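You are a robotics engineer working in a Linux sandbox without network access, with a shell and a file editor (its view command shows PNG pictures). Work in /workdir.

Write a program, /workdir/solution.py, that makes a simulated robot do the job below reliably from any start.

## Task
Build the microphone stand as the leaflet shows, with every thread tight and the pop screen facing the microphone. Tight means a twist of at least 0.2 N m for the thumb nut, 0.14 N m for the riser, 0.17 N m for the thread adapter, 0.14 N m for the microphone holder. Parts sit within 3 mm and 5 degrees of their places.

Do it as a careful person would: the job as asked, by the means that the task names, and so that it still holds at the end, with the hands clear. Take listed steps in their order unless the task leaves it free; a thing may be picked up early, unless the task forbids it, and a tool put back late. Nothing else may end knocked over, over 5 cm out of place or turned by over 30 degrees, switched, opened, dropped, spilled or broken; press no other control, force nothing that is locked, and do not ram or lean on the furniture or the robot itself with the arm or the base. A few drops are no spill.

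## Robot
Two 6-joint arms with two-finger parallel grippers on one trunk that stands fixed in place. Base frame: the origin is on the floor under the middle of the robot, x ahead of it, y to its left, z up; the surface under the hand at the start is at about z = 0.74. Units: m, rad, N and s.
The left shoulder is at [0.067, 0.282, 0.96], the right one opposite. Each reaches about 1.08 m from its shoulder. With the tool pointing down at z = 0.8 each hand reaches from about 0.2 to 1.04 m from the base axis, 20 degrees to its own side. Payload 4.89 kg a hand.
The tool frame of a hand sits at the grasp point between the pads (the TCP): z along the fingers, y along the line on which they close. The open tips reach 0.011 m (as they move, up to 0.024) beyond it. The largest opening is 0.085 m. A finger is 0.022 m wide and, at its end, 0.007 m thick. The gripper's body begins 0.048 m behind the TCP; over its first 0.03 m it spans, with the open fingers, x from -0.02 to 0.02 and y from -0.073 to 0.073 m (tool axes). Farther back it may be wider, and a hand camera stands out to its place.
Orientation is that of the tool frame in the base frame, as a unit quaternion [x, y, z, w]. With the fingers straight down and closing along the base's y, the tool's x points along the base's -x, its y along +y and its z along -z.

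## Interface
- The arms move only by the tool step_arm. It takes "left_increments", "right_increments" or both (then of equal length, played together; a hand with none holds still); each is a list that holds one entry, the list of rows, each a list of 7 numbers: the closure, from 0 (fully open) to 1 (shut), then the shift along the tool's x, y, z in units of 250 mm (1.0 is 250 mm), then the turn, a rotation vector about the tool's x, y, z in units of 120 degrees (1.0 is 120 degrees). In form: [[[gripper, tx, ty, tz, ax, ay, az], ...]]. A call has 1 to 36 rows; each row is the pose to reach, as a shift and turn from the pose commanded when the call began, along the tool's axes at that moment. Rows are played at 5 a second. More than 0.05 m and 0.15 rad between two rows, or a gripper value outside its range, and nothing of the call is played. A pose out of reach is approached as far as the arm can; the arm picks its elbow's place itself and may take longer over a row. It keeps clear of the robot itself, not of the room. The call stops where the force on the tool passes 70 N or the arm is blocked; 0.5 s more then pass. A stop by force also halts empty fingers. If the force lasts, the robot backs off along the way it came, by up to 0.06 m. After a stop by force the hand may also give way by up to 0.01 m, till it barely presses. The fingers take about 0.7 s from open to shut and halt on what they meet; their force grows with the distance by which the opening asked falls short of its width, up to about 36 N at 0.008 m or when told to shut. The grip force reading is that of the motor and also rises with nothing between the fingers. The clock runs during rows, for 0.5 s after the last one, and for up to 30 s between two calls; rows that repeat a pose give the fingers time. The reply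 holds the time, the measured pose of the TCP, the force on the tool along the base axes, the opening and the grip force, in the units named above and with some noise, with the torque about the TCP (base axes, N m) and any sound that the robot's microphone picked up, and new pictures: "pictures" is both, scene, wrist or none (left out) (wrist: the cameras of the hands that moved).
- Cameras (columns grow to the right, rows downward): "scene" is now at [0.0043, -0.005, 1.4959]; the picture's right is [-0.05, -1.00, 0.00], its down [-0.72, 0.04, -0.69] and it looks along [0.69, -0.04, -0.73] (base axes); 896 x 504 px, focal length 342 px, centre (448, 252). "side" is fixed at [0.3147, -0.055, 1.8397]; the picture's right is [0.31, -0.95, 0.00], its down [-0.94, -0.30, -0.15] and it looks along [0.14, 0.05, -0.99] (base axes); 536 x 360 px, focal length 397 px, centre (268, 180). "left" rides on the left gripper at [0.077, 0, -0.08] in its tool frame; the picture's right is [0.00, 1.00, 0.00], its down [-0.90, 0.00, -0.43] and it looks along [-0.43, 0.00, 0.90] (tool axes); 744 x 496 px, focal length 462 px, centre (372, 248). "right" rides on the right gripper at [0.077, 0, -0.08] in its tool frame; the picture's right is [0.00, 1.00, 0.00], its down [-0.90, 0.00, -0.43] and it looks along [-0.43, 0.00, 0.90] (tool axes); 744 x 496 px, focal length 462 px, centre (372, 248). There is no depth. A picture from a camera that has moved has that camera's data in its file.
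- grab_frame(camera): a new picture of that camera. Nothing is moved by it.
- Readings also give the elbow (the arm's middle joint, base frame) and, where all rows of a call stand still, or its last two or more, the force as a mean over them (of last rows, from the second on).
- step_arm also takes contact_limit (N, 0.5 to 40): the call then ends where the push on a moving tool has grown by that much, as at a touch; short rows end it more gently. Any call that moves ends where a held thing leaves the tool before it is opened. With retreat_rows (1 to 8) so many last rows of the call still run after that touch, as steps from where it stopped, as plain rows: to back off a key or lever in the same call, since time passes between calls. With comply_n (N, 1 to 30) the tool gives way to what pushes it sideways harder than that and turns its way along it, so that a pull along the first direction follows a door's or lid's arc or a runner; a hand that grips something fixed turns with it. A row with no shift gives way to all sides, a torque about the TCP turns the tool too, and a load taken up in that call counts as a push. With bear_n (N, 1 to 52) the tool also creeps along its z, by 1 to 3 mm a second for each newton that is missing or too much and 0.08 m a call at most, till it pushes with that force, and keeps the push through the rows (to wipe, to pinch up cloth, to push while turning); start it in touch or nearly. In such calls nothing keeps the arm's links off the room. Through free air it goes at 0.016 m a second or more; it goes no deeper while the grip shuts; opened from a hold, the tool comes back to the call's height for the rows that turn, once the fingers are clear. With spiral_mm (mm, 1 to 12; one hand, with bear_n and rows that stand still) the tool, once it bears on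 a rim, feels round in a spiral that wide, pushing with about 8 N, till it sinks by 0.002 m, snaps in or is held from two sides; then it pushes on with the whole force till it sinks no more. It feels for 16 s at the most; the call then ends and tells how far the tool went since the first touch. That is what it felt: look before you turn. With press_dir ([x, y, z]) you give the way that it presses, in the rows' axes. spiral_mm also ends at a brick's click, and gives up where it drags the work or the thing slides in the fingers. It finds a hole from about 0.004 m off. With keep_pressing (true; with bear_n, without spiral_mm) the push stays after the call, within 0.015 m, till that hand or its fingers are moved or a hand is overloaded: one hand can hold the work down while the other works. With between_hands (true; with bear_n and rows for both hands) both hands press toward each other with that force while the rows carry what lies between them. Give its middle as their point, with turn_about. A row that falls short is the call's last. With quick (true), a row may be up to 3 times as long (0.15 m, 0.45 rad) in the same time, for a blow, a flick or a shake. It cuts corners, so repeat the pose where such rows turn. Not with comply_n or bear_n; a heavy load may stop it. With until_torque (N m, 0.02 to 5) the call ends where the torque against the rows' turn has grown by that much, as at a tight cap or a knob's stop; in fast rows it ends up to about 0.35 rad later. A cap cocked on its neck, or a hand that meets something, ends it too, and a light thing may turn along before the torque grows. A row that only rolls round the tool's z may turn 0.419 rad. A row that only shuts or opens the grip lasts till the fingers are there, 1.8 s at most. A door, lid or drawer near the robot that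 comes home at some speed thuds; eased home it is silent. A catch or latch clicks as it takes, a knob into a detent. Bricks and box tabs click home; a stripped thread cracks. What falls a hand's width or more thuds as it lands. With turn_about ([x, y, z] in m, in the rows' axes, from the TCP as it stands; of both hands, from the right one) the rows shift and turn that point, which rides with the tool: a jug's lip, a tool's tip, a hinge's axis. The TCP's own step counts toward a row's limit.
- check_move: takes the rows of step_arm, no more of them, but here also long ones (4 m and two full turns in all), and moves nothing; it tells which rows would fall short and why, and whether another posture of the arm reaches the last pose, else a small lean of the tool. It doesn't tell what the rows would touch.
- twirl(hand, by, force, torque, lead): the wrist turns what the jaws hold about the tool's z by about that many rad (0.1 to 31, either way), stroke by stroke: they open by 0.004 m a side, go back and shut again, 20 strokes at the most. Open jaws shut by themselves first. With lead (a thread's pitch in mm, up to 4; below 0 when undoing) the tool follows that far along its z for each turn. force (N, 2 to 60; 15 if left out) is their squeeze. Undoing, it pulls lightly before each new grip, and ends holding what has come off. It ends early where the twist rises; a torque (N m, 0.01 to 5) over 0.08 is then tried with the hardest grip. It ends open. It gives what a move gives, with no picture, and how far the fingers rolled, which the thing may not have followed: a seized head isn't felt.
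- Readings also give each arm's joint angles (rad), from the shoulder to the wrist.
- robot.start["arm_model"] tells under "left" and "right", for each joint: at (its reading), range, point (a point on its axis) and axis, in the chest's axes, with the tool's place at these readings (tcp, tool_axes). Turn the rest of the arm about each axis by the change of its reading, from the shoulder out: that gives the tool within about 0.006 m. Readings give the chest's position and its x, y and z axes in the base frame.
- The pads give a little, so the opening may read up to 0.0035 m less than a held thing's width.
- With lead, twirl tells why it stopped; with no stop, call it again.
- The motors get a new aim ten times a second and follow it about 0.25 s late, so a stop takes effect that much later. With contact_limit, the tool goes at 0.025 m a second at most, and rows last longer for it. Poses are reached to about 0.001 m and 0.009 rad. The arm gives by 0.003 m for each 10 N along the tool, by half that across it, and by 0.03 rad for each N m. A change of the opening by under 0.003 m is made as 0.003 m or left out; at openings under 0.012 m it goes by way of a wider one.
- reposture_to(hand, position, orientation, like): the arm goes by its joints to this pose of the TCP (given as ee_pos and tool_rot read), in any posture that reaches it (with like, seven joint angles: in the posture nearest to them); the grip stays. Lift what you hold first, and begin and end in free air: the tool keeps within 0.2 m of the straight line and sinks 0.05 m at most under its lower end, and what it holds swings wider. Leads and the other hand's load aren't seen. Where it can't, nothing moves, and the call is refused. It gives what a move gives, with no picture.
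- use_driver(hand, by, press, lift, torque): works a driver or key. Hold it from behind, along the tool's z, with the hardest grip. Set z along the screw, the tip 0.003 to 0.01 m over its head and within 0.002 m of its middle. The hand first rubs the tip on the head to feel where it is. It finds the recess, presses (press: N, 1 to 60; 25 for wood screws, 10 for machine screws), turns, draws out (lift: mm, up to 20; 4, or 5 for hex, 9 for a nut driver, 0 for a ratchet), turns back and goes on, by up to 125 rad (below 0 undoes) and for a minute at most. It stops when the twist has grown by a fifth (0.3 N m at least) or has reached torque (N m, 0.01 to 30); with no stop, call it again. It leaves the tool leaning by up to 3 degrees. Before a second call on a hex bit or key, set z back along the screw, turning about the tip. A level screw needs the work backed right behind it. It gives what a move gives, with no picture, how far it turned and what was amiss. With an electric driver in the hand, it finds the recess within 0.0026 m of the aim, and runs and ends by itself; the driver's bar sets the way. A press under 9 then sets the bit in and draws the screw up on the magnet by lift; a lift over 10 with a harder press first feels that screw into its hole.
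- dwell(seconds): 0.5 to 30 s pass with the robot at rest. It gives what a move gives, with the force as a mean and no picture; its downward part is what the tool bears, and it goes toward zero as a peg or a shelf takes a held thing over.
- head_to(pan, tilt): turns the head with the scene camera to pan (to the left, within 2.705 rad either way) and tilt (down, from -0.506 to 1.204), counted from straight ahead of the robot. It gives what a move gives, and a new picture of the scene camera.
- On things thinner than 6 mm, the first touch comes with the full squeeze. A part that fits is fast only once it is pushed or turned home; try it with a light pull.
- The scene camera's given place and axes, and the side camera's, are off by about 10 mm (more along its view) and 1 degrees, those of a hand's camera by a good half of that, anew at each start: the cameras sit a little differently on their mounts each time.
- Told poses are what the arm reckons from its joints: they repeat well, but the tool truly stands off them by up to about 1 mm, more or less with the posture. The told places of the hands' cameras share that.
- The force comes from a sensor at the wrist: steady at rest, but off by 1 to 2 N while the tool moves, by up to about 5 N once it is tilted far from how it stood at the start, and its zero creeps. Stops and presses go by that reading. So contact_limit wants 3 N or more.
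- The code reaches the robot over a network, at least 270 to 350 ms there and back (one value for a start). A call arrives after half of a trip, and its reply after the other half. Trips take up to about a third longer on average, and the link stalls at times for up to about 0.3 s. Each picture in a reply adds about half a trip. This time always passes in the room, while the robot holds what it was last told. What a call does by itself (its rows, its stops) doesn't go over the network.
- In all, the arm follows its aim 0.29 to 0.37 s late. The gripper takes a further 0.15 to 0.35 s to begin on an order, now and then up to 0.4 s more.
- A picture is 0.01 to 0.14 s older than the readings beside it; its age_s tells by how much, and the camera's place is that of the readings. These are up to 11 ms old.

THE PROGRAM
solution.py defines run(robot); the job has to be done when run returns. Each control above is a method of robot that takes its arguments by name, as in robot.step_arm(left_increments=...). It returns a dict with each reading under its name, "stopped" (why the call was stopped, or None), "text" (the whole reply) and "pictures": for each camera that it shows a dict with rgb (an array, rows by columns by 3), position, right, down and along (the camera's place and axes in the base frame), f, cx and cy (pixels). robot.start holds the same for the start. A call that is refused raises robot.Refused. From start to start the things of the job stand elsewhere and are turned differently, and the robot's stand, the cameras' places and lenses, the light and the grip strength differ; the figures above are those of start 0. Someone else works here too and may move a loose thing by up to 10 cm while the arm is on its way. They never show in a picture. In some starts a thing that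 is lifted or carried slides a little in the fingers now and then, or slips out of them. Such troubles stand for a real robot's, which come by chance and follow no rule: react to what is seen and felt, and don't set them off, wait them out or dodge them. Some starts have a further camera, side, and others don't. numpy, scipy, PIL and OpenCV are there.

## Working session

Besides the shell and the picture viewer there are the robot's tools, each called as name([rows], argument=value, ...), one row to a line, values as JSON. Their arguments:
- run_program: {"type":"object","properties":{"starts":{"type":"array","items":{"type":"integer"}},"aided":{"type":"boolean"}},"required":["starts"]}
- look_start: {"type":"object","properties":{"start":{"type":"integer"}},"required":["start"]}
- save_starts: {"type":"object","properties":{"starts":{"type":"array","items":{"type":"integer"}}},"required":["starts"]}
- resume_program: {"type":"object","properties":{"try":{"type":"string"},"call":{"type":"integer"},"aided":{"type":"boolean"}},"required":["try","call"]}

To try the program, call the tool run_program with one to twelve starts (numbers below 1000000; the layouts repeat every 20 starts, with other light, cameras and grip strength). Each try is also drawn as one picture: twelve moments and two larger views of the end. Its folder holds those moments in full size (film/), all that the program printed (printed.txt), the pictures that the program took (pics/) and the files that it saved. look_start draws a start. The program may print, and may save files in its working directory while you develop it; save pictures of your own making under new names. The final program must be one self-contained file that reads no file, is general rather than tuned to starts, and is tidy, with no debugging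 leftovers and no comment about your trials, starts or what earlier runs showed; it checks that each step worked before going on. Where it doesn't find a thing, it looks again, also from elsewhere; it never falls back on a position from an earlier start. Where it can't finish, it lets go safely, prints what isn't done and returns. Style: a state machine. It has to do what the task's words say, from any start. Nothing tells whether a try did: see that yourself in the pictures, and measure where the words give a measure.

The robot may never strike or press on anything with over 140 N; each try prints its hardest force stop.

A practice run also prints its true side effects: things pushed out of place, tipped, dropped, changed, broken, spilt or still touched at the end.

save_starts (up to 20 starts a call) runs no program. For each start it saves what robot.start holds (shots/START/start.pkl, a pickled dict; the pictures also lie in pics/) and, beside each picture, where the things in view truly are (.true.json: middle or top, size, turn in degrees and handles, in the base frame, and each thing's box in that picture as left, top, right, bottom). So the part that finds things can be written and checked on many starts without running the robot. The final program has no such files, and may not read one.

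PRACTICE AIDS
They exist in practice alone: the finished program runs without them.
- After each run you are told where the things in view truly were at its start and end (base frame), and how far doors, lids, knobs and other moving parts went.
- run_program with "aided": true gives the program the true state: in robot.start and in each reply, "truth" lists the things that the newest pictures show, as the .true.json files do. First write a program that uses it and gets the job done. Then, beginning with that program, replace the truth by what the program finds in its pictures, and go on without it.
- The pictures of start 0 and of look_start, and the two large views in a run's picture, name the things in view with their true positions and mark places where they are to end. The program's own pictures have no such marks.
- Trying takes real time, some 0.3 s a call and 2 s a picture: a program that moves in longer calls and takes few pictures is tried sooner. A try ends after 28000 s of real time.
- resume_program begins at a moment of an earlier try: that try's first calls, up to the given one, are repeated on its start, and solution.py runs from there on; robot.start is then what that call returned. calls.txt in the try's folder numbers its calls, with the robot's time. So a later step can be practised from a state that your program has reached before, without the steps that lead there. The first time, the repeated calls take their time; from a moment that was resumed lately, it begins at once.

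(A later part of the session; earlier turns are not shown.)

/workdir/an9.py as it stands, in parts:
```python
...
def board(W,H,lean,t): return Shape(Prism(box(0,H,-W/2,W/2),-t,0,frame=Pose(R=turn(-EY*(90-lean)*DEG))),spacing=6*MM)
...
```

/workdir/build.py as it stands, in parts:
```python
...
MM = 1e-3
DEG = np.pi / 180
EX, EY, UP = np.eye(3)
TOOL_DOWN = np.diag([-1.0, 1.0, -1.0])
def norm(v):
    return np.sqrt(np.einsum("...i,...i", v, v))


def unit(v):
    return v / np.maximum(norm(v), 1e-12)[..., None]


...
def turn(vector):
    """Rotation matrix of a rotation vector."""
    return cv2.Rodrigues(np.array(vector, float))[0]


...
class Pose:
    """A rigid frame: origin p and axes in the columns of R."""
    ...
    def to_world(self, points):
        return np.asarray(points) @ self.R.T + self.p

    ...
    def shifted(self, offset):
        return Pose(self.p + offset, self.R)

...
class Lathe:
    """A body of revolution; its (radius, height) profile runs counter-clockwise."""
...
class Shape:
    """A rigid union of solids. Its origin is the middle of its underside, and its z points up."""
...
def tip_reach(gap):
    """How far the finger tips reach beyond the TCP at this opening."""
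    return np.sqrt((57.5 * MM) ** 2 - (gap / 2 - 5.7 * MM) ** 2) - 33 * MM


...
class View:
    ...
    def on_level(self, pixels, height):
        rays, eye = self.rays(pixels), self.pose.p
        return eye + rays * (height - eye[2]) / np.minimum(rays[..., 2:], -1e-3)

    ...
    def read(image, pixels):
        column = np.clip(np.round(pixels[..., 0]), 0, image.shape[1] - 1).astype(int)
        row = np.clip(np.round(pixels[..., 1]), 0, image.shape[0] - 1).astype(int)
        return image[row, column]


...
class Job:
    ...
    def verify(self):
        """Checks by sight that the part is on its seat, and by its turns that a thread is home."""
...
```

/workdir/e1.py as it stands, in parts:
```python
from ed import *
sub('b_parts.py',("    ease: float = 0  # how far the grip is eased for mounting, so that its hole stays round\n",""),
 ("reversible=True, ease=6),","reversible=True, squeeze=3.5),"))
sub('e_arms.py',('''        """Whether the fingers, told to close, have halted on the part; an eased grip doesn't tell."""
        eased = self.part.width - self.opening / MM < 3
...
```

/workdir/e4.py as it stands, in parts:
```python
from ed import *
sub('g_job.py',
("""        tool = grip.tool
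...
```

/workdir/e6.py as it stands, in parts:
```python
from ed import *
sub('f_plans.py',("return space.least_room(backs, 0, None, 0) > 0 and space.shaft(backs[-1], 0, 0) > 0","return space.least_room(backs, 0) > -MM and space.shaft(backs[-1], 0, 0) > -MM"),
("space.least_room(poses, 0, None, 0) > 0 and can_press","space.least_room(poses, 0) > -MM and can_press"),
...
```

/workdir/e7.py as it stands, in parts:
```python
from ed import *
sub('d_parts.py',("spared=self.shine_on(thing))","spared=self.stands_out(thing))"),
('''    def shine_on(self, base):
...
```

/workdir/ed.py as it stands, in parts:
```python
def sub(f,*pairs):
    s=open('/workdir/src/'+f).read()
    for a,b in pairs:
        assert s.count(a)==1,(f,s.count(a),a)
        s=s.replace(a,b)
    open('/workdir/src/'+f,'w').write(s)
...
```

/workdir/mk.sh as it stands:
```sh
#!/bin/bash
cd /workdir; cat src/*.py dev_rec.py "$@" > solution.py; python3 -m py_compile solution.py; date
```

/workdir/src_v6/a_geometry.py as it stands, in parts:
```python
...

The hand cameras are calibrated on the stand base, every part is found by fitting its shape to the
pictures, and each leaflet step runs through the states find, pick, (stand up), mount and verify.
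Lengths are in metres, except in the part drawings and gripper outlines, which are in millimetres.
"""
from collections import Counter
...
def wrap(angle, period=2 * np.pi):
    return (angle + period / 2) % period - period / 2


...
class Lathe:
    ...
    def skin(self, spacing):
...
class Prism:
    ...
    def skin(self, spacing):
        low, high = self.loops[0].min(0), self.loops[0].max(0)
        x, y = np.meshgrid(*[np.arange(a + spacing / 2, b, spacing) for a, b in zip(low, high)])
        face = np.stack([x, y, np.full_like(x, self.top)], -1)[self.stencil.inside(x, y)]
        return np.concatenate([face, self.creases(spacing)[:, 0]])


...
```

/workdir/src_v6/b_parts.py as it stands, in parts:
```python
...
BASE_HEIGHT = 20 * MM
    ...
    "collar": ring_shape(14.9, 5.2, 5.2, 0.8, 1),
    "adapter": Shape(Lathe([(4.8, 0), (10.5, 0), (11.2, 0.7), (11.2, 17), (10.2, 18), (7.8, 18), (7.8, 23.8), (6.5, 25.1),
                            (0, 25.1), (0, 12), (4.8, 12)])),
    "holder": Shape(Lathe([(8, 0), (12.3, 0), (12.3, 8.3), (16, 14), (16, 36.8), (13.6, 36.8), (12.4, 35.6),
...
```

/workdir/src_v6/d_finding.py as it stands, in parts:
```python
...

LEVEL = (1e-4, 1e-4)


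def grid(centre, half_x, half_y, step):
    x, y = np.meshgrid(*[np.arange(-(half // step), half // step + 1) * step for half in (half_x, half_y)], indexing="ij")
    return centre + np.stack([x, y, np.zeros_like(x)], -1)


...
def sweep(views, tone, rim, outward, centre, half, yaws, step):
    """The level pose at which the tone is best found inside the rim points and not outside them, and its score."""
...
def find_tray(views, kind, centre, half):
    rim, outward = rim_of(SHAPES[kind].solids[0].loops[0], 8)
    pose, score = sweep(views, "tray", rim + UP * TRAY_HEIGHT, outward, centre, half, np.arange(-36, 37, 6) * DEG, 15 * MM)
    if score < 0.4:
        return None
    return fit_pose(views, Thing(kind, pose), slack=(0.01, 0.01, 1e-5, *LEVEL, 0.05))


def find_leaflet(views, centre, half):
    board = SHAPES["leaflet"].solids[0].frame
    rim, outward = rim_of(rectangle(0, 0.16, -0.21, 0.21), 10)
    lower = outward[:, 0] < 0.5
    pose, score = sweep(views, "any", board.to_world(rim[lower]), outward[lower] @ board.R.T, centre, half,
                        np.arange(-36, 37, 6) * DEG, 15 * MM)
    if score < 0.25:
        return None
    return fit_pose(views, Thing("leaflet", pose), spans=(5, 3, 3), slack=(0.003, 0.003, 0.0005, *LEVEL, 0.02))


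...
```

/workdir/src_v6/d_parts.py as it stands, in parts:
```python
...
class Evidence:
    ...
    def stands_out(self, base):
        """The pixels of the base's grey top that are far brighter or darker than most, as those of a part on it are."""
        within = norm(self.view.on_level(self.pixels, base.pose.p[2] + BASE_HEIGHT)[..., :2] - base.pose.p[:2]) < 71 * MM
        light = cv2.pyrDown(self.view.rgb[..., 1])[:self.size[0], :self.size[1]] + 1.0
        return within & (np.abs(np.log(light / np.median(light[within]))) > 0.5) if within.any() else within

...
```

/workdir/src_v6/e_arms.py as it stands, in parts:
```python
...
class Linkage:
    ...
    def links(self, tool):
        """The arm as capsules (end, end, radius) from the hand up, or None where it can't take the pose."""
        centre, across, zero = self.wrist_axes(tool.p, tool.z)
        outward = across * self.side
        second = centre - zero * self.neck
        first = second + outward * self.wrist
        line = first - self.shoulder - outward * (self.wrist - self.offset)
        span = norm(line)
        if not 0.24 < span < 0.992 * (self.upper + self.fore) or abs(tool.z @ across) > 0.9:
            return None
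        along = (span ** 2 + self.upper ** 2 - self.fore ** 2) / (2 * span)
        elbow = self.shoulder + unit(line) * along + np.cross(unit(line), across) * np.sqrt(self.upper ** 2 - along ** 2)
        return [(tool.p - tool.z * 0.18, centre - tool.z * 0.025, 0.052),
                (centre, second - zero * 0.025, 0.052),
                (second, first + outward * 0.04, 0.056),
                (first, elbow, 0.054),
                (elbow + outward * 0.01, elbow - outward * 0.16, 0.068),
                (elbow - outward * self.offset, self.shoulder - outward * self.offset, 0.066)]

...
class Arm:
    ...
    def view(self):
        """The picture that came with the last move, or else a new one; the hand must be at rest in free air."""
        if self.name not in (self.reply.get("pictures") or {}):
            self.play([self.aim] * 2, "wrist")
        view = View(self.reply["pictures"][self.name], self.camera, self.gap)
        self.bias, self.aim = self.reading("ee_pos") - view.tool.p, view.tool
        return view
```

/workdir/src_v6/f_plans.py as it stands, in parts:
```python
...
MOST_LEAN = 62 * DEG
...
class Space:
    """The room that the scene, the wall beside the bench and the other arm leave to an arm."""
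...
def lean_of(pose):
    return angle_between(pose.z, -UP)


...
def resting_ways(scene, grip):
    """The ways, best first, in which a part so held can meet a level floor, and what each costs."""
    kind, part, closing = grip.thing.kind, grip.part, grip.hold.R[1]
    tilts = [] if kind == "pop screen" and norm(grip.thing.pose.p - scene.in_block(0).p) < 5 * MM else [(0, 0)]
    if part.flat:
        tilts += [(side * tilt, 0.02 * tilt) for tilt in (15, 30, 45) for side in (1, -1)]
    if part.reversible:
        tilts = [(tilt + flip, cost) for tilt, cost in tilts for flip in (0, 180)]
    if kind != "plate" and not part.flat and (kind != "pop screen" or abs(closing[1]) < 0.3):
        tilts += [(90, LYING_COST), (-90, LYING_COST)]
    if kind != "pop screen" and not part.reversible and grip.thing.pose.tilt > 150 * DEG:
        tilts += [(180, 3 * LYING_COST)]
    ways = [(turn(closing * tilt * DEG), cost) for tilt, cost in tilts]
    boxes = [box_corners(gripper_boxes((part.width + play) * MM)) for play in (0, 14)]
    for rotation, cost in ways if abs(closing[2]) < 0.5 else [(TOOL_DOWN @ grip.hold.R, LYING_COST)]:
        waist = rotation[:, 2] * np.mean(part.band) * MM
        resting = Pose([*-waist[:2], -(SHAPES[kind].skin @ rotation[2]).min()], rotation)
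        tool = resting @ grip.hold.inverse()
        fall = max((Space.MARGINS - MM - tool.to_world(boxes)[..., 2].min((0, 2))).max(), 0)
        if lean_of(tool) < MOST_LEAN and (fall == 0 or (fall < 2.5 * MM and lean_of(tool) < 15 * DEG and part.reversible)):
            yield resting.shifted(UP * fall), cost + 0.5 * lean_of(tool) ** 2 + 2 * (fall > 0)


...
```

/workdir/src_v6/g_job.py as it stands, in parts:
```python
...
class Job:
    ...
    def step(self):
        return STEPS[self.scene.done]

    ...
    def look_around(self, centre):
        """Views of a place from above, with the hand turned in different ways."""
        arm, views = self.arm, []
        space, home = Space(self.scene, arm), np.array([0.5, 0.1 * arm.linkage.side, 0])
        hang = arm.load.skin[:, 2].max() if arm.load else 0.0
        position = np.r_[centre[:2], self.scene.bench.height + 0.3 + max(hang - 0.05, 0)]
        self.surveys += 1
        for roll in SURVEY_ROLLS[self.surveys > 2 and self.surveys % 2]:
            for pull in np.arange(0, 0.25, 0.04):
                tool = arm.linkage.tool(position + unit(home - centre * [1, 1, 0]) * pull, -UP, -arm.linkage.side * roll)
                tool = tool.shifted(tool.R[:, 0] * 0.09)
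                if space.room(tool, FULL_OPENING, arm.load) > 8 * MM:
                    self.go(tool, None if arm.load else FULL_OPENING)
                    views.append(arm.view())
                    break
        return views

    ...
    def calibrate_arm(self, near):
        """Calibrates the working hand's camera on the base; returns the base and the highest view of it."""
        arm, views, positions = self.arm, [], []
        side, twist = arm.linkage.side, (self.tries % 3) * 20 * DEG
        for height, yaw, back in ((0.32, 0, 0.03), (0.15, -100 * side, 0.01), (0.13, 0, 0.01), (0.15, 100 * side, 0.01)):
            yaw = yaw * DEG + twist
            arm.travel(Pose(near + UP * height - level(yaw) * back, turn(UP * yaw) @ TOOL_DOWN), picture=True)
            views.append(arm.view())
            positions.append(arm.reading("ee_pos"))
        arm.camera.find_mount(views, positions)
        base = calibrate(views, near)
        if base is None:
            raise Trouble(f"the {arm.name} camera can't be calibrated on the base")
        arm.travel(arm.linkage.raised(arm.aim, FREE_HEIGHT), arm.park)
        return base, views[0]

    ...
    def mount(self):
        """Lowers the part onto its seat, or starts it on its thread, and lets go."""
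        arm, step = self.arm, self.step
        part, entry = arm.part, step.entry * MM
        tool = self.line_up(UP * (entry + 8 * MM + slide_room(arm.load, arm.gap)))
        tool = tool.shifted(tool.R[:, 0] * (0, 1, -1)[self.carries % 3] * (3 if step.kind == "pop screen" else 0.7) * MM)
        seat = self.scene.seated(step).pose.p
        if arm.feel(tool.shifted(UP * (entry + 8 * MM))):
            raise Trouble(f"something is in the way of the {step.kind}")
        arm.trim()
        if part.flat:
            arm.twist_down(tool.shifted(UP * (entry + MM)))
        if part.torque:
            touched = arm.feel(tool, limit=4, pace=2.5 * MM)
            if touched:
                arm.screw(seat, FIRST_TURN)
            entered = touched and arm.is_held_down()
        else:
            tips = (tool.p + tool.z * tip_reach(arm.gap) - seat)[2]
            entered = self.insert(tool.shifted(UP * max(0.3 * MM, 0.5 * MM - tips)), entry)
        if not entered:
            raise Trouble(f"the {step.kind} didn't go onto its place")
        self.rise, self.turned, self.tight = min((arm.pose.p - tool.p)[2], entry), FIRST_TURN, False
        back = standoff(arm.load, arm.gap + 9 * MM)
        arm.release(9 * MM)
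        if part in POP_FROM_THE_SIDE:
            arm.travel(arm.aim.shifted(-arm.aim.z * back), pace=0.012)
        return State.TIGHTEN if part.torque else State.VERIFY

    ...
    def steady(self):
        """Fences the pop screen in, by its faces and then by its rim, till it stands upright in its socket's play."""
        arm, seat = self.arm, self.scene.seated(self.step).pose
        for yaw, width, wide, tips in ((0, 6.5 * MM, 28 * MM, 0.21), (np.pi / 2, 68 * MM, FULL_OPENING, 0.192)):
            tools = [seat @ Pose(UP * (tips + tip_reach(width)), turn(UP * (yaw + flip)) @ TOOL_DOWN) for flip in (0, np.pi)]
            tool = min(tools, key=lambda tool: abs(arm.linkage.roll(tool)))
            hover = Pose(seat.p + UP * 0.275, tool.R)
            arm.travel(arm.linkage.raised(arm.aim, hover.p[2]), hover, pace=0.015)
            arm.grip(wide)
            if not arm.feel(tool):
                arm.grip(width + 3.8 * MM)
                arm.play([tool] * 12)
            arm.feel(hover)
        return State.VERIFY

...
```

```bash
cd /workdir && cat > e8.py <<'E'
from ed import *
sub('b_parts.py',("""    "adapter": Shape(Lathe([(4.8, 0), (10.5, 0), (11.2, 0.7), (11.2, 17), (10.2, 18), (7.8, 18), (7.8, 23.8), (6.5, 25.1),
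                            (0, 25.1), (0, 12), (4.8, 12)])),""","""    "adapter": Shape(Lathe([(4.8, 0), (10.5, 0), (11.2, 0.7), (11.2, 17), (10.2, 18), (7.8, 18), (7.8, 23.8),
                            (6.5, 25.1), (0, 25.1), (0, 12), (4.8, 12)])),"""))
sub('d_finding.py',("""    x, y = np.meshgrid(*[np.arange(-(half // step), half // step + 1) * step for half in (half_x, half_y)], indexing="ij")
""","""    ticks = [np.arange(-(half // step), half // step + 1) * step for half in (half_x, half_y)]
    x, y = np.meshgrid(*ticks, indexing="ij")
"""),
("""LEVEL = (1e-4, 1e-4)
""","""LEVEL = (1e-4, 1e-4)  # the slack in tilt that keeps a fit level
YAWS = np.arange(-36, 37, 6) * DEG  # by which a tray or the leaflet may be turned
"""),
("outward, centre, half, np.arange(-36, 37, 6) * DEG, 15 * MM)","outward, centre, half, YAWS, 15 * MM)"),
("""    pose, score = sweep(views, "any", board.to_world(rim[lower]), outward[lower] @ board.R.T, centre, half,
                        np.arange(-36, 37, 6) * DEG, 15 * MM)
""","""    rim, outward = board.to_world(rim[lower]), outward[lower] @ board.R.T
    pose, score = sweep(views, "any", rim, outward, centre, half, YAWS, 15 * MM)
"""))
sub('d_parts.py',("""        within = norm(self.view.on_level(self.pixels, base.pose.p[2] + BASE_HEIGHT)[..., :2] - base.pose.p[:2]) < 71 * MM
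""","""        centre = base.pose.p + UP * BASE_HEIGHT
        within = norm(self.view.on_level(self.pixels, centre[2]) - centre) < 71 * MM
"""))
sub('e_arms.py',("""        elbow = self.shoulder + unit(line) * along + np.cross(unit(line), across) * np.sqrt(self.upper ** 2 - along ** 2)
""","""        bend = np.cross(unit(line), across) * np.sqrt(self.upper ** 2 - along ** 2)
        elbow = self.shoulder + unit(line) * along + bend
"""))
sub('f_plans.py',("""        if lean_of(tool) < MOST_LEAN and (fall == 0 or (fall < 2.5 * MM and lean_of(tool) < 15 * DEG and part.reversible)):
""","""        may_fall = 2.5 * MM if part.reversible and lean_of(tool) < 15 * DEG else 0
        if lean_of(tool) < MOST_LEAN and fall <= may_fall:
"""))
sub('g_job.py',("""                tool = arm.linkage.tool(position + unit(home - centre * [1, 1, 0]) * pull, -UP, -arm.linkage.side * roll)
""","""                tool = arm.linkage.tool(position + homeward * pull, -UP, -arm.linkage.side * roll)
"""),
("""        space, home = Space(self.scene, arm), np.array([0.5, 0.1 * arm.linkage.side, 0])
""","""        space, homeward = Space(self.scene, arm), unit([0.5, 0.1 * arm.linkage.side, 0] - centre * [1, 1, 0])
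"""),
("""        for height, yaw, back in ((0.32, 0, 0.03), (0.15, -100 * side, 0.01), (0.13, 0, 0.01), (0.15, 100 * side, 0.01)):
            yaw = yaw * DEG + twist
""","""        for height, yaw, back in ((0.32, 0, 0.03), (0.15, -100, 0.01), (0.13, 0, 0.01), (0.15, 100, 0.01)):
            yaw = side * yaw * DEG + twist
"""),
("""        tool = tool.shifted(tool.R[:, 0] * (0, 1, -1)[self.carries % 3] * (3 if step.kind == "pop screen" else 0.7) * MM)
""","""        aside = (0, 1, -1)[self.carries % 3] * (3 if step.kind == "pop screen" else 0.7) * MM
        tool = tool.shifted(tool.R[:, 0] * aside)
"""),
("""            tools = [seat @ Pose(UP * (tips + tip_reach(width)), turn(UP * (yaw + flip)) @ TOOL_DOWN) for flip in (0, np.pi)]
""","""            height = tips + tip_reach(width)
            tools = [seat @ Pose(UP * height, turn(UP * (yaw + flip)) @ TOOL_DOWN) for flip in (0, np.pi)]
"""))
E
python3 e8.py; awk 'length>120{print FILENAME":"FNR": "length}' src/*.py; cat > lint.py <<'E'
import ast,glob,re
src=''.join(open(f).read() for f in sorted(glob.glob('/workdir/src/*.py'))); tree=ast.parse(src)
words=re.findall(r'\w+',src)
from collections import Counter
c=Counter(words); names=set()
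for n in ast.walk(tree):
    if isinstance(n,(ast.FunctionDef,ast.ClassDef)): names.add(n.name)
    if isinstance(n,ast.Attribute) and isinstance(n.ctx,ast.Store): names.add(n.attr)
    if isinstance(n,ast.alias): names.add(n.asname or n.name)
for n in tree.body:
    if isinstance(n,ast.Assign): names|={x.id for t in n.targets for x in ast.walk(t) if isinstance(x,ast.Name)}
print('once',[n for n in names if c[n]<2 and not n.startswith('__') and n.upper() not in c])
for f in ast.walk(tree):
    if isinstance(f,ast.FunctionDef):
        st={x.id for x in ast.walk(f) if isinstance(x,ast.Name) and isinstance(x.ctx,ast.Store)}|{a.arg for a in f.args.args}
        ld={x.id for x in ast.walk(f) if isinstance(x,ast.Name) and isinstance(x.ctx,ast.Load)}
        if st-ld-{'_','self'}: print(f.name,st-ld-{'_','self'})
E
python3 lint.py; grep -n "wrap(\|\.radius\b" src/*.py
```

```text
once ['wrap']
sides {'spacing'}
src/a_geometry.py:36:def wrap(angle, period=2 * np.pi):
src/a_geometry.py:252:        self.radius = norm(self.skin[:, :2]).max()
```

```bash
cd /workdir && python3 - <<'E'
from ed import *
sub('a_geometry.py',("""def wrap(angle, period=2 * np.pi):
    return (angle + period / 2) % period - period / 2


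""",""),("        self.radius = norm(self.skin[:, :2]).max()\n",""),
('''The hand cameras are calibrated on the stand base, every part is found by fitting its shape to the
pictures, and each leaflet step runs through the states find, pick, (stand up), mount and verify.
Lengths are in metres, except in the part drawings and gripper outlines, which are in millimetres.
''','''The hand cameras are calibrated on the stand base, and every part is found by fitting its shape to the
pictures. Each step of the leaflet runs through the states search, pick, mount, (tighten) and verify.
A part that lies badly is first dragged clear or set down upright; one that slips is looked for again.
Lengths are in metres, except in the part drawings and gripper outlines, which are in millimetres.
'''))
s=open('dev_log.py').read(); open('dev_log.py','w').write("\ndef wrap(angle, period=2 * np.pi): return (angle + period / 2) % period - period / 2\n"+s)
E
rm -rf src_v6; cp -r src src_v6; ./mk.sh dev_log.py dev_mom.py; df -h /workdir | tail -1
```

```text
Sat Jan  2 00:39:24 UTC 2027
/dev/vda        252G  5.1G   77G   7% /
```

run_program(starts=[100,101,102,103,104,105,106,107,108,109,110,111])

```text
start 100: the program ran to its end; ended at 2102 s after 375 calls; force stops 0; side effects: none; picture: runs/026_start100/film.png
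truly, at the start (base frame, m): stand base middle [0.563, -0.035, 0.771], turned -10.0 degrees; three-armed plate middle [0.712, 0.166, 0.763], turned 179.0 degrees; rubber bush middle [0.581, 0.205, 0.755], turned -2.0 degrees; rubber bush middle [0.592, 0.316, 0.755], turned 163.0 degrees; load washer middle [0.51, 0.255, 0.758], turned -90.0 degrees; rubber bush middle [0.603, 0.136, 0.755], turned 28.0 degrees; rubber bush middle [0.561, 0.164, 0.755], turned -166.0 degrees; load washer middle [0.565, 0.255, 0.758], turned -90.0 degrees; rubber bush middle [0.666, 0.244, 0.755], turned 80.0 degrees; rubber bush middle [0.527, 0.371, 0.75], turned -173.0 degrees; load washer middle [0.62, 0.255, 0.758], turned -90.0 degrees; blue collar middle [0.518, -0.279, 0.758], turned -90.0 degrees; grey microphone middle [0.502, -0.38, 0.798], turned 1.0 degrees; blue windscreen middle [0.721, -0.333, 0.771], turned -173.0 degrees; pop screen middle [0.698, -0.25, 0.865], turned -90.0 degrees; thumb nut middle [0.675, 0.316, 0.756], turned -91.0 degrees
truly, at the end (base frame, m): stand base middle [0.563, -0.035, 0.771], turned -10.0 degrees; three-armed plate middle [0.55, -0.04, 0.786], turned 110.0 degrees; rubber bush middle [0.512, -0.055, 0.766], turned -13.0 degrees; rubber bush middle [0.571, 0.018, 0.766], turned 78.0 degrees; load washer middle [0.572, 0.018, 0.792], turned 167.0 degrees; rubber bush middle [0.605, -0.07, 0.766], turned 167.0 degrees; rubber bush middle [0.572, 0.017, 0.784], turned 152.0 degrees; load washer middle [0.512, -0.054, 0.792], turned -104.0 degrees; rubber bush middle [0.605, -0.07, 0.784], turned -111.0 degrees; rubber bush middle [0.512, -0.054, 0.784], turned -17.0 degrees; load washer middle [0.604, -0.07, 0.792], turned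 6.0 degrees; blue collar middle [0.563, -0.035, 0.833], turned -72.0 degrees; grey microphone middle [0.563, -0.035, 0.917], turned 36.0 degrees; blue windscreen middle [0.563, -0.035, 0.959], turned -137.0 degrees; pop screen middle [0.553, -0.094, 0.876], turned -9.0 degrees; thumb nut middle [0.604, -0.07, 0.801], turned 26.0 degrees
pick: the bush is stuck
the stand is built

start 101: the program ran to its end; ended at 2252 s after 413 calls; force stops 0; side effects: none; picture: runs/026_start101/film.png
truly, at the start (base frame, m): stand base middle [0.708, -0.035, 0.771], turned -162.0 degrees; three-armed plate middle [0.807, 0.261, 0.766], turned 177.0 degrees; rubber bush middle [0.558, 0.133, 0.755], turned -90.0 degrees; rubber bush middle [0.671, 0.203, 0.755], turned 88.0 degrees; load washer middle [0.558, 0.253, 0.758], turned -90.0 degrees; rubber bush middle [0.63, 0.195, 0.755], turned 51.0 degrees; rubber bush middle [0.702, 0.317, 0.755], turned -122.0 degrees; load washer middle [0.613, 0.254, 0.758], turned -90.0 degrees; rubber bush middle [0.691, 0.388, 0.746], turned -73.0 degrees; rubber bush middle [0.72, 0.134, 0.755], turned -136.0 degrees; load washer middle [0.668, 0.254, 0.758], turned -90.0 degrees; blue collar middle [0.57, -0.28, 0.758], turned -90.0 degrees; grey microphone middle [0.645, -0.28, 0.798], turned -90.0 degrees; blue windscreen middle [0.601, -0.373, 0.771], turned -130.0 degrees; pop screen middle [0.75, -0.25, 0.865], turned -90.0 degrees; thumb nut middle [0.559, 0.174, 0.757], turned -162.0 degrees
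truly, at the end (base frame, m): stand base middle [0.708, -0.035, 0.771], turned -162.0 degrees; three-armed plate middle [0.712, -0.048, 0.786], turned -162.0 degrees; rubber bush middle [0.655, -0.023, 0.784], turned -56.0 degrees; rubber bush middle [0.724, -0.086, 0.784], turned -73.0 degrees; load washer middle [0.745, 0.006, 0.792], turned -150.0 degrees; rubber bush middle [0.725, -0.086, 0.766], turned 142.0 degrees; rubber bush middle [0.744, 0.005, 0.766], turned 169.0 degrees; load washer middle [0.725, -0.086, 0.792], turned -28.0 degrees; rubber bush middle [0.745, 0.006, 0.784], turned 110.0 degrees; rubber bush middle [0.656, -0.023, 0.766], turned -149.0 degrees; load washer middle [0.655, -0.023, 0.792], turned -133.0 degrees; blue collar middle [0.708, -0.035, 0.833], turned -78.0 degrees; grey microphone middle [0.708, -0.035, 0.917], turned -57.0 degrees; blue windscreen middle [0.708, -0.035, 0.959], turned -98.0 degrees; pop screen middle [0.69, 0.023, 0.876], turned -162.0 degrees; thumb nut middle [0.725, -0.086, 0.801], turned 4.0 degrees
mount: the bush has slipped out of the fingers
the stand is built

start 102: the program ran to its end; ended at 2089 s after 376 calls; force stops 0; side effects: none; picture: runs/026_start102/film.png
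truly, at the start (base frame, m): stand base middle [0.635, -0.028, 0.771], turned 97.0 degrees; three-armed plate middle [0.714, 0.207, 0.768], turned -79.0 degrees; rubber bush middle [0.51, 0.135, 0.755], turned -90.0 degrees; rubber bush middle [0.506, 0.368, 0.751], turned 99.0 degrees; load washer middle [0.51, 0.255, 0.758], turned -90.0 degrees; rubber bush middle [0.55, 0.158, 0.755], turned -34.0 degrees; rubber bush middle [0.609, 0.297, 0.755], turned 153.0 degrees; load washer middle [0.565, 0.255, 0.758], turned -90.0 degrees; rubber bush middle [0.62, 0.135, 0.755], turned -90.0 degrees; rubber bush middle [0.554, 0.329, 0.755], turned -56.0 degrees; load washer middle [0.62, 0.255, 0.758], turned -90.0 degrees; blue collar middle [0.527, -0.293, 0.758], turned -88.0 degrees; grey microphone middle [0.602, -0.29, 0.798], turned -88.0 degrees; blue windscreen middle [0.577, -0.375, 0.771], turned -55.0 degrees; pop screen middle [0.706, -0.257, 0.865], turned -88.0 degrees; thumb nut middle [0.58, 0.39, 0.747], turned -36.0 degrees
truly, at the end (base frame, m): stand base middle [0.635, -0.028, 0.771], turned 97.0 degrees; three-armed plate middle [0.643, -0.039, 0.786], turned -143.0 degrees; rubber bush middle [0.581, -0.035, 0.766], turned -69.0 degrees; rubber bush middle [0.667, -0.072, 0.784], turned -108.0 degrees; load washer middle [0.582, -0.035, 0.792], turned -99.0 degrees; rubber bush middle [0.667, -0.072, 0.766], turned 109.0 degrees; rubber bush middle [0.657, 0.021, 0.784], turned -16.0 degrees; load washer middle [0.667, -0.072, 0.792], turned 34.0 degrees; rubber bush middle [0.656, 0.021, 0.766], turned 173.0 degrees; rubber bush middle [0.581, -0.035, 0.784], turned -19.0 degrees; load washer middle [0.657, 0.021, 0.792], turned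 172.0 degrees; blue collar middle [0.635, -0.028, 0.833], turned -73.0 degrees; grey microphone middle [0.635, -0.028, 0.917], turned -68.0 degrees; blue windscreen middle [0.635, -0.029, 0.959], turned -19.0 degrees; pop screen middle [0.694, -0.022, 0.876], turned -83.0 degrees; thumb nut middle [0.656, 0.021, 0.801], turned -146.0 degrees
the stand is built

start 103: the program ran to its end; ended at 1983 s after 351 calls; force stops 0; side effects: none; picture: runs/026_start103/film.png
truly, at the start (base frame, m): stand base middle [0.59, 0.056, 0.771], turned 83.0 degrees; three-armed plate middle [0.636, 0.241, 0.763], turned 66.0 degrees; rubber bush middle [0.46, 0.235, 0.755], turned -90.0 degrees; rubber bush middle [0.46, 0.29, 0.755], turned -90.0 degrees; load washer middle [0.46, 0.355, 0.758], turned -90.0 degrees; rubber bush middle [0.515, 0.235, 0.755], turned -90.0 degrees; rubber bush middle [0.521, 0.309, 0.755], turned 18.0 degrees; load washer middle [0.515, 0.355, 0.758], turned -90.0 degrees; rubber bush middle [0.643, 0.453, 0.755], turned -93.0 degrees; rubber bush middle [0.454, 0.487, 0.746], turned -91.0 degrees; load washer middle [0.57, 0.355, 0.758], turned -90.0 degrees; blue collar middle [0.47, -0.18, 0.758], turned -90.0 degrees; grey microphone middle [0.479, -0.271, 0.798], turned -98.0 degrees; blue windscreen middle [0.569, -0.28, 0.771], turned 88.0 degrees; pop screen middle [0.65, -0.15, 0.865], turned -90.0 degrees; thumb nut middle [0.526, 0.407, 0.756], turned -54.0 degrees
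truly, at the end (base frame, m): stand base middle [0.589, 0.057, 0.771], turned 83.0 degrees; three-armed plate middle [0.576, 0.059, 0.786], turned 83.0 degrees; rubber bush middle [0.622, 0.1, 0.766], turned 159.0 degrees; rubber bush middle [0.536, 0.064, 0.766], turned -98.0 degrees; load washer middle [0.622, 0.099, 0.792], turned 112.0 degrees; rubber bush middle [0.61, 0.007, 0.766], turned 23.0 degrees; rubber bush middle [0.622, 0.1, 0.784], turned -168.0 degrees; load washer middle [0.611, 0.006, 0.792], turned -48.0 degrees; rubber bush middle [0.611, 0.007, 0.784], turned 20.0 degrees; rubber bush middle [0.536, 0.064, 0.784], turned -158.0 degrees; load washer middle [0.536, 0.063, 0.792], turned -116.0 degrees; blue collar middle [0.589, 0.057, 0.832], turned -69.0 degrees; grey microphone middle [0.589, 0.057, 0.917], turned -76.0 degrees; blue windscreen middle [0.589, 0.057, 0.959], turned 126.0 degrees; pop screen middle [0.649, 0.05, 0.876], turned -97.0 degrees; thumb nut middle [0.536, 0.063, 0.801], turned -139.0 degrees
pick: the nut isn't where it was seen
the stand is built

start 104: the program ran to its end; ended at 1784 s after 316 calls; force stops 0; side effects: none; picture: runs/026_start104/film.png
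truly, at the start (base frame, m): stand base middle [0.645, -0.023, 0.771], turned 105.0 degrees; three-armed plate middle [0.811, 0.2, 0.763], turned -79.0 degrees; rubber bush middle [0.639, 0.339, 0.755], turned -100.0 degrees; rubber bush middle [0.659, 0.388, 0.746], turned 73.0 degrees; load washer middle [0.61, 0.255, 0.758], turned -90.0 degrees; rubber bush middle [0.704, 0.304, 0.755], turned -55.0 degrees; rubber bush middle [0.649, 0.175, 0.755], turned -126.0 degrees; load washer middle [0.665, 0.255, 0.758], turned -90.0 degrees; rubber bush middle [0.72, 0.135, 0.755], turned -90.0 degrees; rubber bush middle [0.72, 0.19, 0.755], turned -90.0 degrees; load washer middle [0.72, 0.255, 0.758], turned -90.0 degrees; blue collar middle [0.628, -0.287, 0.758], turned -92.0 degrees; grey microphone middle [0.597, -0.369, 0.798], turned -122.0 degrees; blue windscreen middle [0.662, -0.362, 0.771], turned 91.0 degrees; pop screen middle [0.809, -0.263, 0.865], turned -92.0 degrees; thumb nut middle [0.6, 0.203, 0.756], turned -99.0 degrees
truly, at the end (base frame, m): stand base middle [0.645, -0.023, 0.771], turned 105.0 degrees; three-armed plate middle [0.655, -0.033, 0.786], turned -136.0 degrees; rubber bush middle [0.593, -0.037, 0.784], turned -175.0 degrees; rubber bush middle [0.683, -0.062, 0.784], turned 131.0 degrees; load washer middle [0.593, -0.037, 0.792], turned -103.0 degrees; rubber bush middle [0.683, -0.062, 0.766], turned 51.0 degrees; rubber bush middle [0.66, 0.029, 0.784], turned 115.0 degrees; load washer middle [0.683, -0.062, 0.792], turned 30.0 degrees; rubber bush middle [0.593, -0.037, 0.766], turned -60.0 degrees; rubber bush middle [0.659, 0.029, 0.766], turned -177.0 degrees; load washer middle [0.66, 0.029, 0.792], turned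 179.0 degrees; blue collar middle [0.646, -0.023, 0.832], turned 137.0 degrees; grey microphone middle [0.646, -0.024, 0.917], turned -93.0 degrees; blue windscreen middle [0.645, -0.024, 0.959], turned 120.0 degrees; pop screen middle [0.703, -0.008, 0.876], turned -75.0 degrees; thumb nut middle [0.593, -0.037, 0.801], turned -87.0 degrees
mount: the collar has slipped out of the fingers
pick: the collar isn't where it was seen
the stand is built

start 105: the program ran to its end; ended at 2017 s after 364 calls; force stops 0; side effects: none; picture: runs/026_start105/film.png
truly, at the start (base frame, m): stand base middle [0.573, -0.004, 0.771], turned -10.0 degrees; three-armed plate middle [0.772, 0.251, 0.769], turned 9.0 degrees; rubber bush middle [0.62, 0.415, 0.75], turned -21.0 degrees; rubber bush middle [0.554, 0.239, 0.755], turned -92.0 degrees; load washer middle [0.557, 0.303, 0.758], turned -92.0 degrees; rubber bush middle [0.607, 0.182, 0.755], turned -92.0 degrees; rubber bush middle [0.609, 0.237, 0.755], turned -92.0 degrees; load washer middle [0.612, 0.301, 0.758], turned -92.0 degrees; rubber bush middle [0.677, 0.209, 0.755], turned 90.0 degrees; rubber bush middle [0.668, 0.255, 0.755], turned 80.0 degrees; load washer middle [0.667, 0.299, 0.758], turned -92.0 degrees; blue collar middle [0.571, -0.234, 0.758], turned -86.0 degrees; grey microphone middle [0.646, -0.229, 0.798], turned -86.0 degrees; blue windscreen middle [0.743, -0.345, 0.768], turned -24.0 degrees; pop screen middle [0.749, -0.193, 0.865], turned -86.0 degrees; thumb nut middle [0.569, 0.439, 0.747], turned -103.0 degrees
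truly, at the end (base frame, m): stand base middle [0.573, -0.004, 0.771], turned -10.0 degrees; three-armed plate middle [0.576, 0.009, 0.786], turned -10.0 degrees; rubber bush middle [0.522, -0.023, 0.784], turned 29.0 degrees; rubber bush middle [0.582, 0.049, 0.766], turned -176.0 degrees; load washer middle [0.582, 0.049, 0.792], turned -178.0 degrees; rubber bush middle [0.614, -0.039, 0.766], turned 49.0 degrees; rubber bush middle [0.522, -0.023, 0.766], turned -71.0 degrees; load washer middle [0.523, -0.023, 0.792], turned -88.0 degrees; rubber bush middle [0.582, 0.049, 0.784], turned -69.0 degrees; rubber bush middle [0.615, -0.039, 0.784], turned 130.0 degrees; load washer middle [0.615, -0.038, 0.792], turned 139.0 degrees; blue collar middle [0.574, -0.003, 0.833], turned -73.0 degrees; grey microphone middle [0.573, -0.004, 0.917], turned -65.0 degrees; blue windscreen middle [0.573, -0.004, 0.959], turned 80.0 degrees; pop screen middle [0.563, -0.063, 0.876], turned -9.0 degrees; thumb nut middle [0.582, 0.049, 0.801], turned 171.0 degrees
set_down: the bush has slipped out of the fingers
the stand is built

start 106: the program ran to its end; ended at 1872 s after 317 calls; force stops 0; side effects: none; picture: runs/026_start106/film.png
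truly, at the start (base frame, m): stand base middle [0.657, -0.033, 0.771], turned -101.0 degrees; three-armed plate middle [0.798, 0.23, 0.77], turned -90.0 degrees; rubber bush middle [0.734, 0.144, 0.755], turned -19.0 degrees; rubber bush middle [0.61, 0.19, 0.755], turned -90.0 degrees; load washer middle [0.61, 0.255, 0.758], turned -90.0 degrees; rubber bush middle [0.665, 0.135, 0.755], turned -90.0 degrees; rubber bush middle [0.762, 0.33, 0.755], turned 21.0 degrees; load washer middle [0.665, 0.255, 0.758], turned -90.0 degrees; rubber bush middle [0.676, 0.18, 0.755], turned 58.0 degrees; rubber bush middle [0.72, 0.19, 0.755], turned -90.0 degrees; load washer middle [0.72, 0.255, 0.758], turned -90.0 degrees; blue collar middle [0.618, -0.301, 0.758], turned -87.0 degrees; grey microphone middle [0.668, -0.384, 0.798], turned 144.0 degrees; blue windscreen middle [0.778, -0.368, 0.771], turned 144.0 degrees; pop screen middle [0.796, -0.261, 0.865], turned -87.0 degrees; thumb nut middle [0.642, 0.382, 0.747], turned -84.0 degrees
truly, at the end (base frame, m): stand base middle [0.657, -0.033, 0.771], turned -102.0 degrees; three-armed plate middle [0.67, -0.036, 0.786], turned -102.0 degrees; rubber bush middle [0.709, -0.044, 0.784], turned 136.0 degrees; rubber bush middle [0.64, 0.018, 0.766], turned 171.0 degrees; load washer middle [0.64, 0.018, 0.792], turned -165.0 degrees; rubber bush middle [0.621, -0.073, 0.766], turned -70.0 degrees; rubber bush middle [0.639, 0.018, 0.784], turned -49.0 degrees; load washer middle [0.621, -0.073, 0.792], turned -75.0 degrees; rubber bush middle [0.71, -0.044, 0.766], turned -86.0 degrees; rubber bush middle [0.621, -0.073, 0.784], turned -27.0 degrees; load washer middle [0.709, -0.044, 0.792], turned 92.0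 degrees; blue collar middle [0.657, -0.033, 0.833], turned -70.0 degrees; grey microphone middle [0.657, -0.033, 0.917], turned 177.0 degrees; blue windscreen middle [0.657, -0.033, 0.959], turned 177.0 degrees; pop screen middle [0.598, -0.021, 0.876], turned -100.0 degrees; thumb nut middle [0.64, 0.018, 0.801], turned 172.0 degrees
the stand is built

start 107: the program ran to its end; ended at 2155 s after 379 calls; force stops 0; side effects: none; picture: runs/026_start107/film.png
truly, at the start (base frame, m): stand base middle [0.572, -0.049, 0.771], turned -19.0 degrees; three-armed plate middle [0.626, 0.203, 0.763], turned -77.0 degrees; rubber bush middle [0.41, 0.135, 0.755], turned -90.0 degrees; rubber bush middle [0.41, 0.19, 0.755], turned -90.0 degrees; load washer middle [0.41, 0.255, 0.758], turned -90.0 degrees; rubber bush middle [0.577, 0.326, 0.755], turned -99.0 degrees; rubber bush middle [0.504, 0.213, 0.755], turned -81.0 degrees; load washer middle [0.465, 0.255, 0.758], turned -90.0 degrees; rubber bush middle [0.52, 0.135, 0.755], turned -90.0 degrees; rubber bush middle [0.448, 0.309, 0.755], turned -145.0 degrees; load washer middle [0.52, 0.255, 0.758], turned -90.0 degrees; blue collar middle [0.411, -0.294, 0.758], turned -91.0 degrees; grey microphone middle [0.539, -0.328, 0.798], turned -32.0 degrees; blue windscreen middle [0.459, -0.385, 0.771], turned -125.0 degrees; pop screen middle [0.591, -0.268, 0.865], turned -91.0 degrees; thumb nut middle [0.41, 0.376, 0.747], turned 153.0 degrees
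truly, at the end (base frame, m): stand base middle [0.571, -0.049, 0.771], turned -19.0 degrees; three-armed plate middle [0.58, -0.059, 0.786], turned -139.0 degrees; rubber bush middle [0.607, -0.09, 0.766], turned 55.0 degrees; rubber bush middle [0.589, 0.002, 0.766], turned 176.0 degrees; load washer middle [0.519, -0.06, 0.792], turned -126.0 degrees; rubber bush middle [0.607, -0.09, 0.784], turned 17.0 degrees; rubber bush middle [0.519, -0.06, 0.784], turned -45.0 degrees; load washer middle [0.589, 0.002, 0.792], turned 129.0 degrees; rubber bush middle [0.519, -0.06, 0.766], turned -64.0 degrees; rubber bush middle [0.589, 0.002, 0.784], turned 88.0 degrees; load washer middle [0.607, -0.09, 0.792], turned -21.0 degrees; blue collar middle [0.571, -0.048, 0.832], turned -66.0 degrees; grey microphone middle [0.571, -0.049, 0.917], turned -7.0 degrees; blue windscreen middle [0.571, -0.049, 0.959], turned -84.0 degrees; pop screen middle [0.551, -0.106, 0.876], turned -19.0 degrees; thumb nut middle [0.518, -0.059, 0.801], turned 14.0 degrees
mount: the plate has slipped out of the fingers
pick: the bush isn't where it was seen
mount: the nut has slipped out of the fingers
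set_down: the nut has slipped out of the fingers
the stand is built

start 108: the program ran to its end; ended at 1996 s after 364 calls; force stops 0; side effects: none; picture: runs/026_start108/film.png
truly, at the start (base frame, m): stand base middle [0.5, 0.01, 0.771], turned 90.0 degrees; three-armed plate middle [0.717, 0.319, 0.76], turned -19.0 degrees; rubber bush middle [0.46, 0.185, 0.755], turned -90.0 degrees; rubber bush middle [0.615, 0.284, 0.755], turned -148.0 degrees; load washer middle [0.46, 0.305, 0.758], turned -90.0 degrees; rubber bush middle [0.561, 0.437, 0.746], turned -141.0 degrees; rubber bush middle [0.515, 0.24, 0.755], turned -90.0 degrees; load washer middle [0.515, 0.305, 0.758], turned -90.0 degrees; rubber bush middle [0.57, 0.185, 0.755], turned -90.0 degrees; rubber bush middle [0.57, 0.24, 0.755], turned -90.0 degrees; load washer middle [0.57, 0.305, 0.758], turned -90.0 degrees; blue collar middle [0.476, -0.232, 0.758], turned -87.0 degrees; grey microphone middle [0.521, -0.298, 0.798], turned -115.0 degrees; blue windscreen middle [0.591, -0.327, 0.771], turned 28.0 degrees; pop screen middle [0.654, -0.194, 0.865], turned -87.0 degrees; thumb nut middle [0.46, 0.37, 0.756], turned -90.0 degrees
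truly, at the end (base frame, m): stand base middle [0.5, 0.011, 0.771], turned 90.0 degrees; three-armed plate middle [0.507, 0.023, 0.786], turned -30.0 degrees; rubber bush middle [0.528, -0.036, 0.766], turned 35.0 degrees; rubber bush middle [0.446, 0.01, 0.766], turned -145.0 degrees; load washer middle [0.446, 0.01, 0.792], turned -107.0 degrees; rubber bush middle [0.527, -0.036, 0.784], turned -101.0 degrees; rubber bush middle [0.446, 0.01, 0.784], turned -120.0 degrees; load washer middle [0.527, -0.036, 0.792], turned -4.0 degrees; rubber bush middle [0.527, 0.058, 0.766], turned 166.0 degrees; rubber bush middle [0.527, 0.058, 0.784], turned 165.0 degrees; load washer middle [0.526, 0.058, 0.792], turned 147.0 degrees; blue collar middle [0.501, 0.011, 0.833], turned -57.0 degrees; grey microphone middle [0.5, 0.011, 0.917], turned -85.0 degrees; blue windscreen middle [0.5, 0.011, 0.959], turned 58.0 degrees; pop screen middle [0.56, 0.011, 0.876], turned -90.0 degrees; thumb nut middle [0.446, 0.01, 0.801], turned -142.0 degrees
pick: the nut has slipped out of the fingers
pick: the riser isn't where it was seen
the stand is built

start 109: the program ran to its end; ended at 1967 s after 338 calls; force stops 0; side effects: none; picture: runs/026_start109/film.png
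truly, at the start (base frame, m): stand base middle [0.721, -0.032, 0.771], turned 17.0 degrees; three-armed plate middle [0.899, 0.23, 0.77], turned -90.0 degrees; rubber bush middle [0.874, 0.386, 0.746], turned -170.0 degrees; rubber bush middle [0.75, 0.152, 0.755], turned -25.0 degrees; load washer middle [0.71, 0.255, 0.758], turned -90.0 degrees; rubber bush middle [0.877, 0.324, 0.755], turned 89.0 degrees; rubber bush middle [0.753, 0.202, 0.755], turned -56.0 degrees; load washer middle [0.765, 0.255, 0.758], turned -90.0 degrees; rubber bush middle [0.863, 0.134, 0.755], turned 126.0 degrees; rubber bush middle [0.815, 0.211, 0.755], turned 88.0 degrees; load washer middle [0.82, 0.255, 0.758], turned -90.0 degrees; blue collar middle [0.72, -0.28, 0.758], turned -90.0 degrees; grey microphone middle [0.795, -0.28, 0.798], turned -90.0 degrees; blue windscreen middle [0.912, -0.349, 0.771], turned -81.0 degrees; pop screen middle [0.9, -0.25, 0.865], turned -90.0 degrees; thumb nut middle [0.8, 0.383, 0.747], turned 144.0 degrees
truly, at the end (base frame, m): stand base middle [0.721, -0.031, 0.771], turned 17.0 degrees; three-armed plate middle [0.734, -0.035, 0.786], turned -103.0 degrees; rubber bush middle [0.684, -0.07, 0.784], turned 161.0 degrees; rubber bush middle [0.773, -0.044, 0.784], turned -158.0 degrees; load washer middle [0.772, -0.044, 0.792], turned 105.0 degrees; rubber bush middle [0.773, -0.044, 0.766], turned -109.0 degrees; rubber bush middle [0.683, -0.07, 0.766], turned 21.0 degrees; load washer middle [0.684, -0.071, 0.792], turned -46.0 degrees; rubber bush middle [0.705, 0.02, 0.766], turned 82.0 degrees; rubber bush middle [0.705, 0.02, 0.784], turned 73.0 degrees; load washer middle [0.705, 0.021, 0.792], turned -149.0 degrees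; blue collar middle [0.721, -0.032, 0.833], turned -75.0 degrees; grey microphone middle [0.721, -0.031, 0.917], turned -73.0 degrees; blue windscreen middle [0.721, -0.031, 0.959], turned -49.0 degrees; pop screen middle [0.738, -0.089, 0.876], turned -164.0 degrees; thumb nut middle [0.705, 0.02, 0.801], turned 39.0 degrees
the stand is built

start 110: the program ran to its end; ended at 2237 s after 413 calls; force stops 0; side effects: none; picture: runs/026_start110/film.png
truly, at the start (base frame, m): stand base middle [0.561, -0.035, 0.771], turned 125.0 degrees; three-armed plate middle [0.699, 0.23, 0.77], turned -90.0 degrees; rubber bush middle [0.503, 0.155, 0.755], turned -171.0 degrees; rubber bush middle [0.582, 0.195, 0.755], turned -102.0 degrees; load washer middle [0.51, 0.255, 0.758], turned -90.0 degrees; rubber bush middle [0.565, 0.135, 0.755], turned -90.0 degrees; rubber bush middle [0.673, 0.14, 0.755], turned -163.0 degrees; load washer middle [0.565, 0.255, 0.758], turned -90.0 degrees; rubber bush middle [0.62, 0.135, 0.755], turned -90.0 degrees; rubber bush middle [0.551, 0.325, 0.755], turned -178.0 degrees; load washer middle [0.62, 0.255, 0.758], turned -90.0 degrees; blue collar middle [0.512, -0.306, 0.758], turned -86.0 degrees; grey microphone middle [0.67, -0.363, 0.798], turned 101.0 degrees; blue windscreen middle [0.59, -0.395, 0.771], turned 39.0 degrees; pop screen middle [0.69, -0.263, 0.865], turned -86.0 degrees; thumb nut middle [0.554, 0.372, 0.749], turned 72.0 degrees
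truly, at the end (base frame, m): stand base middle [0.561, -0.035, 0.771], turned 125.0 degrees; three-armed plate middle [0.573, -0.041, 0.786], turned -116.0 degrees; rubber bush middle [0.516, -0.065, 0.784], turned -93.0 degrees; rubber bush middle [0.556, 0.019, 0.784], turned 138.0 degrees; load washer middle [0.517, -0.066, 0.792], turned -70.0 degrees; rubber bush middle [0.516, -0.065, 0.766], turned -42.0 degrees; rubber bush middle [0.61, -0.059, 0.766], turned 27.0 degrees; load washer middle [0.609, -0.058, 0.792], turned 94.0 degrees; rubber bush middle [0.556, 0.019, 0.766], turned -161.0 degrees; rubber bush middle [0.609, -0.058, 0.784], turned 26.0 degrees; load washer middle [0.557, 0.019, 0.792], turned -160.0 degrees; blue collar middle [0.561, -0.035, 0.832], turned -57.0 degrees; grey microphone middle [0.561, -0.035, 0.917], turned 135.0 degrees; blue windscreen middle [0.56, -0.035, 0.959], turned 74.0 degrees; pop screen middle [0.61, -0.001, 0.876], turned -55.0 degrees; thumb nut middle [0.609, -0.058, 0.801], turned -86.0 degrees
pick: the bush isn't where it was seen
verify: the bush isn't on its place
pick: the fingers didn't close on the bush
the stand is built

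start 111: the program ran to its end; ended at 2013 s after 339 calls; force stops 0; side effects: none; picture: runs/026_start111/film.png
truly, at the start (base frame, m): stand base middle [0.695, -0.012, 0.771], turned -7.0 degrees; three-armed plate middle [0.803, 0.274, 0.763], turned 93.0 degrees; rubber bush middle [0.56, 0.135, 0.755], turned -90.0 degrees; rubber bush middle [0.702, 0.137, 0.755], turned -79.0 degrees; load washer middle [0.56, 0.255, 0.758], turned -90.0 degrees; rubber bush middle [0.641, 0.324, 0.755], turned 141.0 degrees; rubber bush middle [0.687, 0.204, 0.755], turned -176.0 degrees; load washer middle [0.615, 0.255, 0.758], turned -90.0 degrees; rubber bush middle [0.572, 0.386, 0.746], turned -44.0 degrees; rubber bush middle [0.654, 0.146, 0.755], turned -85.0 degrees; load washer middle [0.67, 0.255, 0.758], turned -90.0 degrees; blue collar middle [0.577, -0.276, 0.758], turned -92.0 degrees; grey microphone middle [0.748, -0.326, 0.798], turned -85.0 degrees; blue windscreen middle [0.686, -0.402, 0.768], turned 68.0 degrees; pop screen middle [0.758, -0.252, 0.865], turned -92.0 degrees; thumb nut middle [0.56, 0.32, 0.756], turned -90.0 degrees
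truly, at the end (base frame, m): stand base middle [0.695, -0.012, 0.771], turned -7.0 degrees; three-armed plate middle [0.682, -0.017, 0.786], turned 113.0 degrees; rubber bush middle [0.738, -0.044, 0.766], turned 68.0 degrees; rubber bush middle [0.701, 0.042, 0.766], turned -162.0 degrees; load washer middle [0.702, 0.041, 0.792], turned 142.0 degrees; rubber bush middle [0.738, -0.045, 0.784], turned -91.0 degrees; rubber bush middle [0.645, -0.033, 0.784], turned -155.0 degrees; load washer middle [0.646, -0.033, 0.792], turned -100.0 degrees; rubber bush middle [0.701, 0.042, 0.784], turned 160.0 degrees; rubber bush middle [0.645, -0.033, 0.766], turned -49.0 degrees; load washer middle [0.738, -0.044, 0.792], turned 19.0 degrees; blue collar middle [0.695, -0.011, 0.833], turned -80.0 degrees; grey microphone middle [0.695, -0.012, 0.917], turned -62.0 degrees; blue windscreen middle [0.694, -0.011, 0.959], turned -178.0 degrees; pop screen middle [0.688, -0.071, 0.876], turned -6.0 degrees; thumb nut middle [0.738, -0.044, 0.801], turned 19.0 degrees
pick: the nut isn't where it was seen
the stand is built
```

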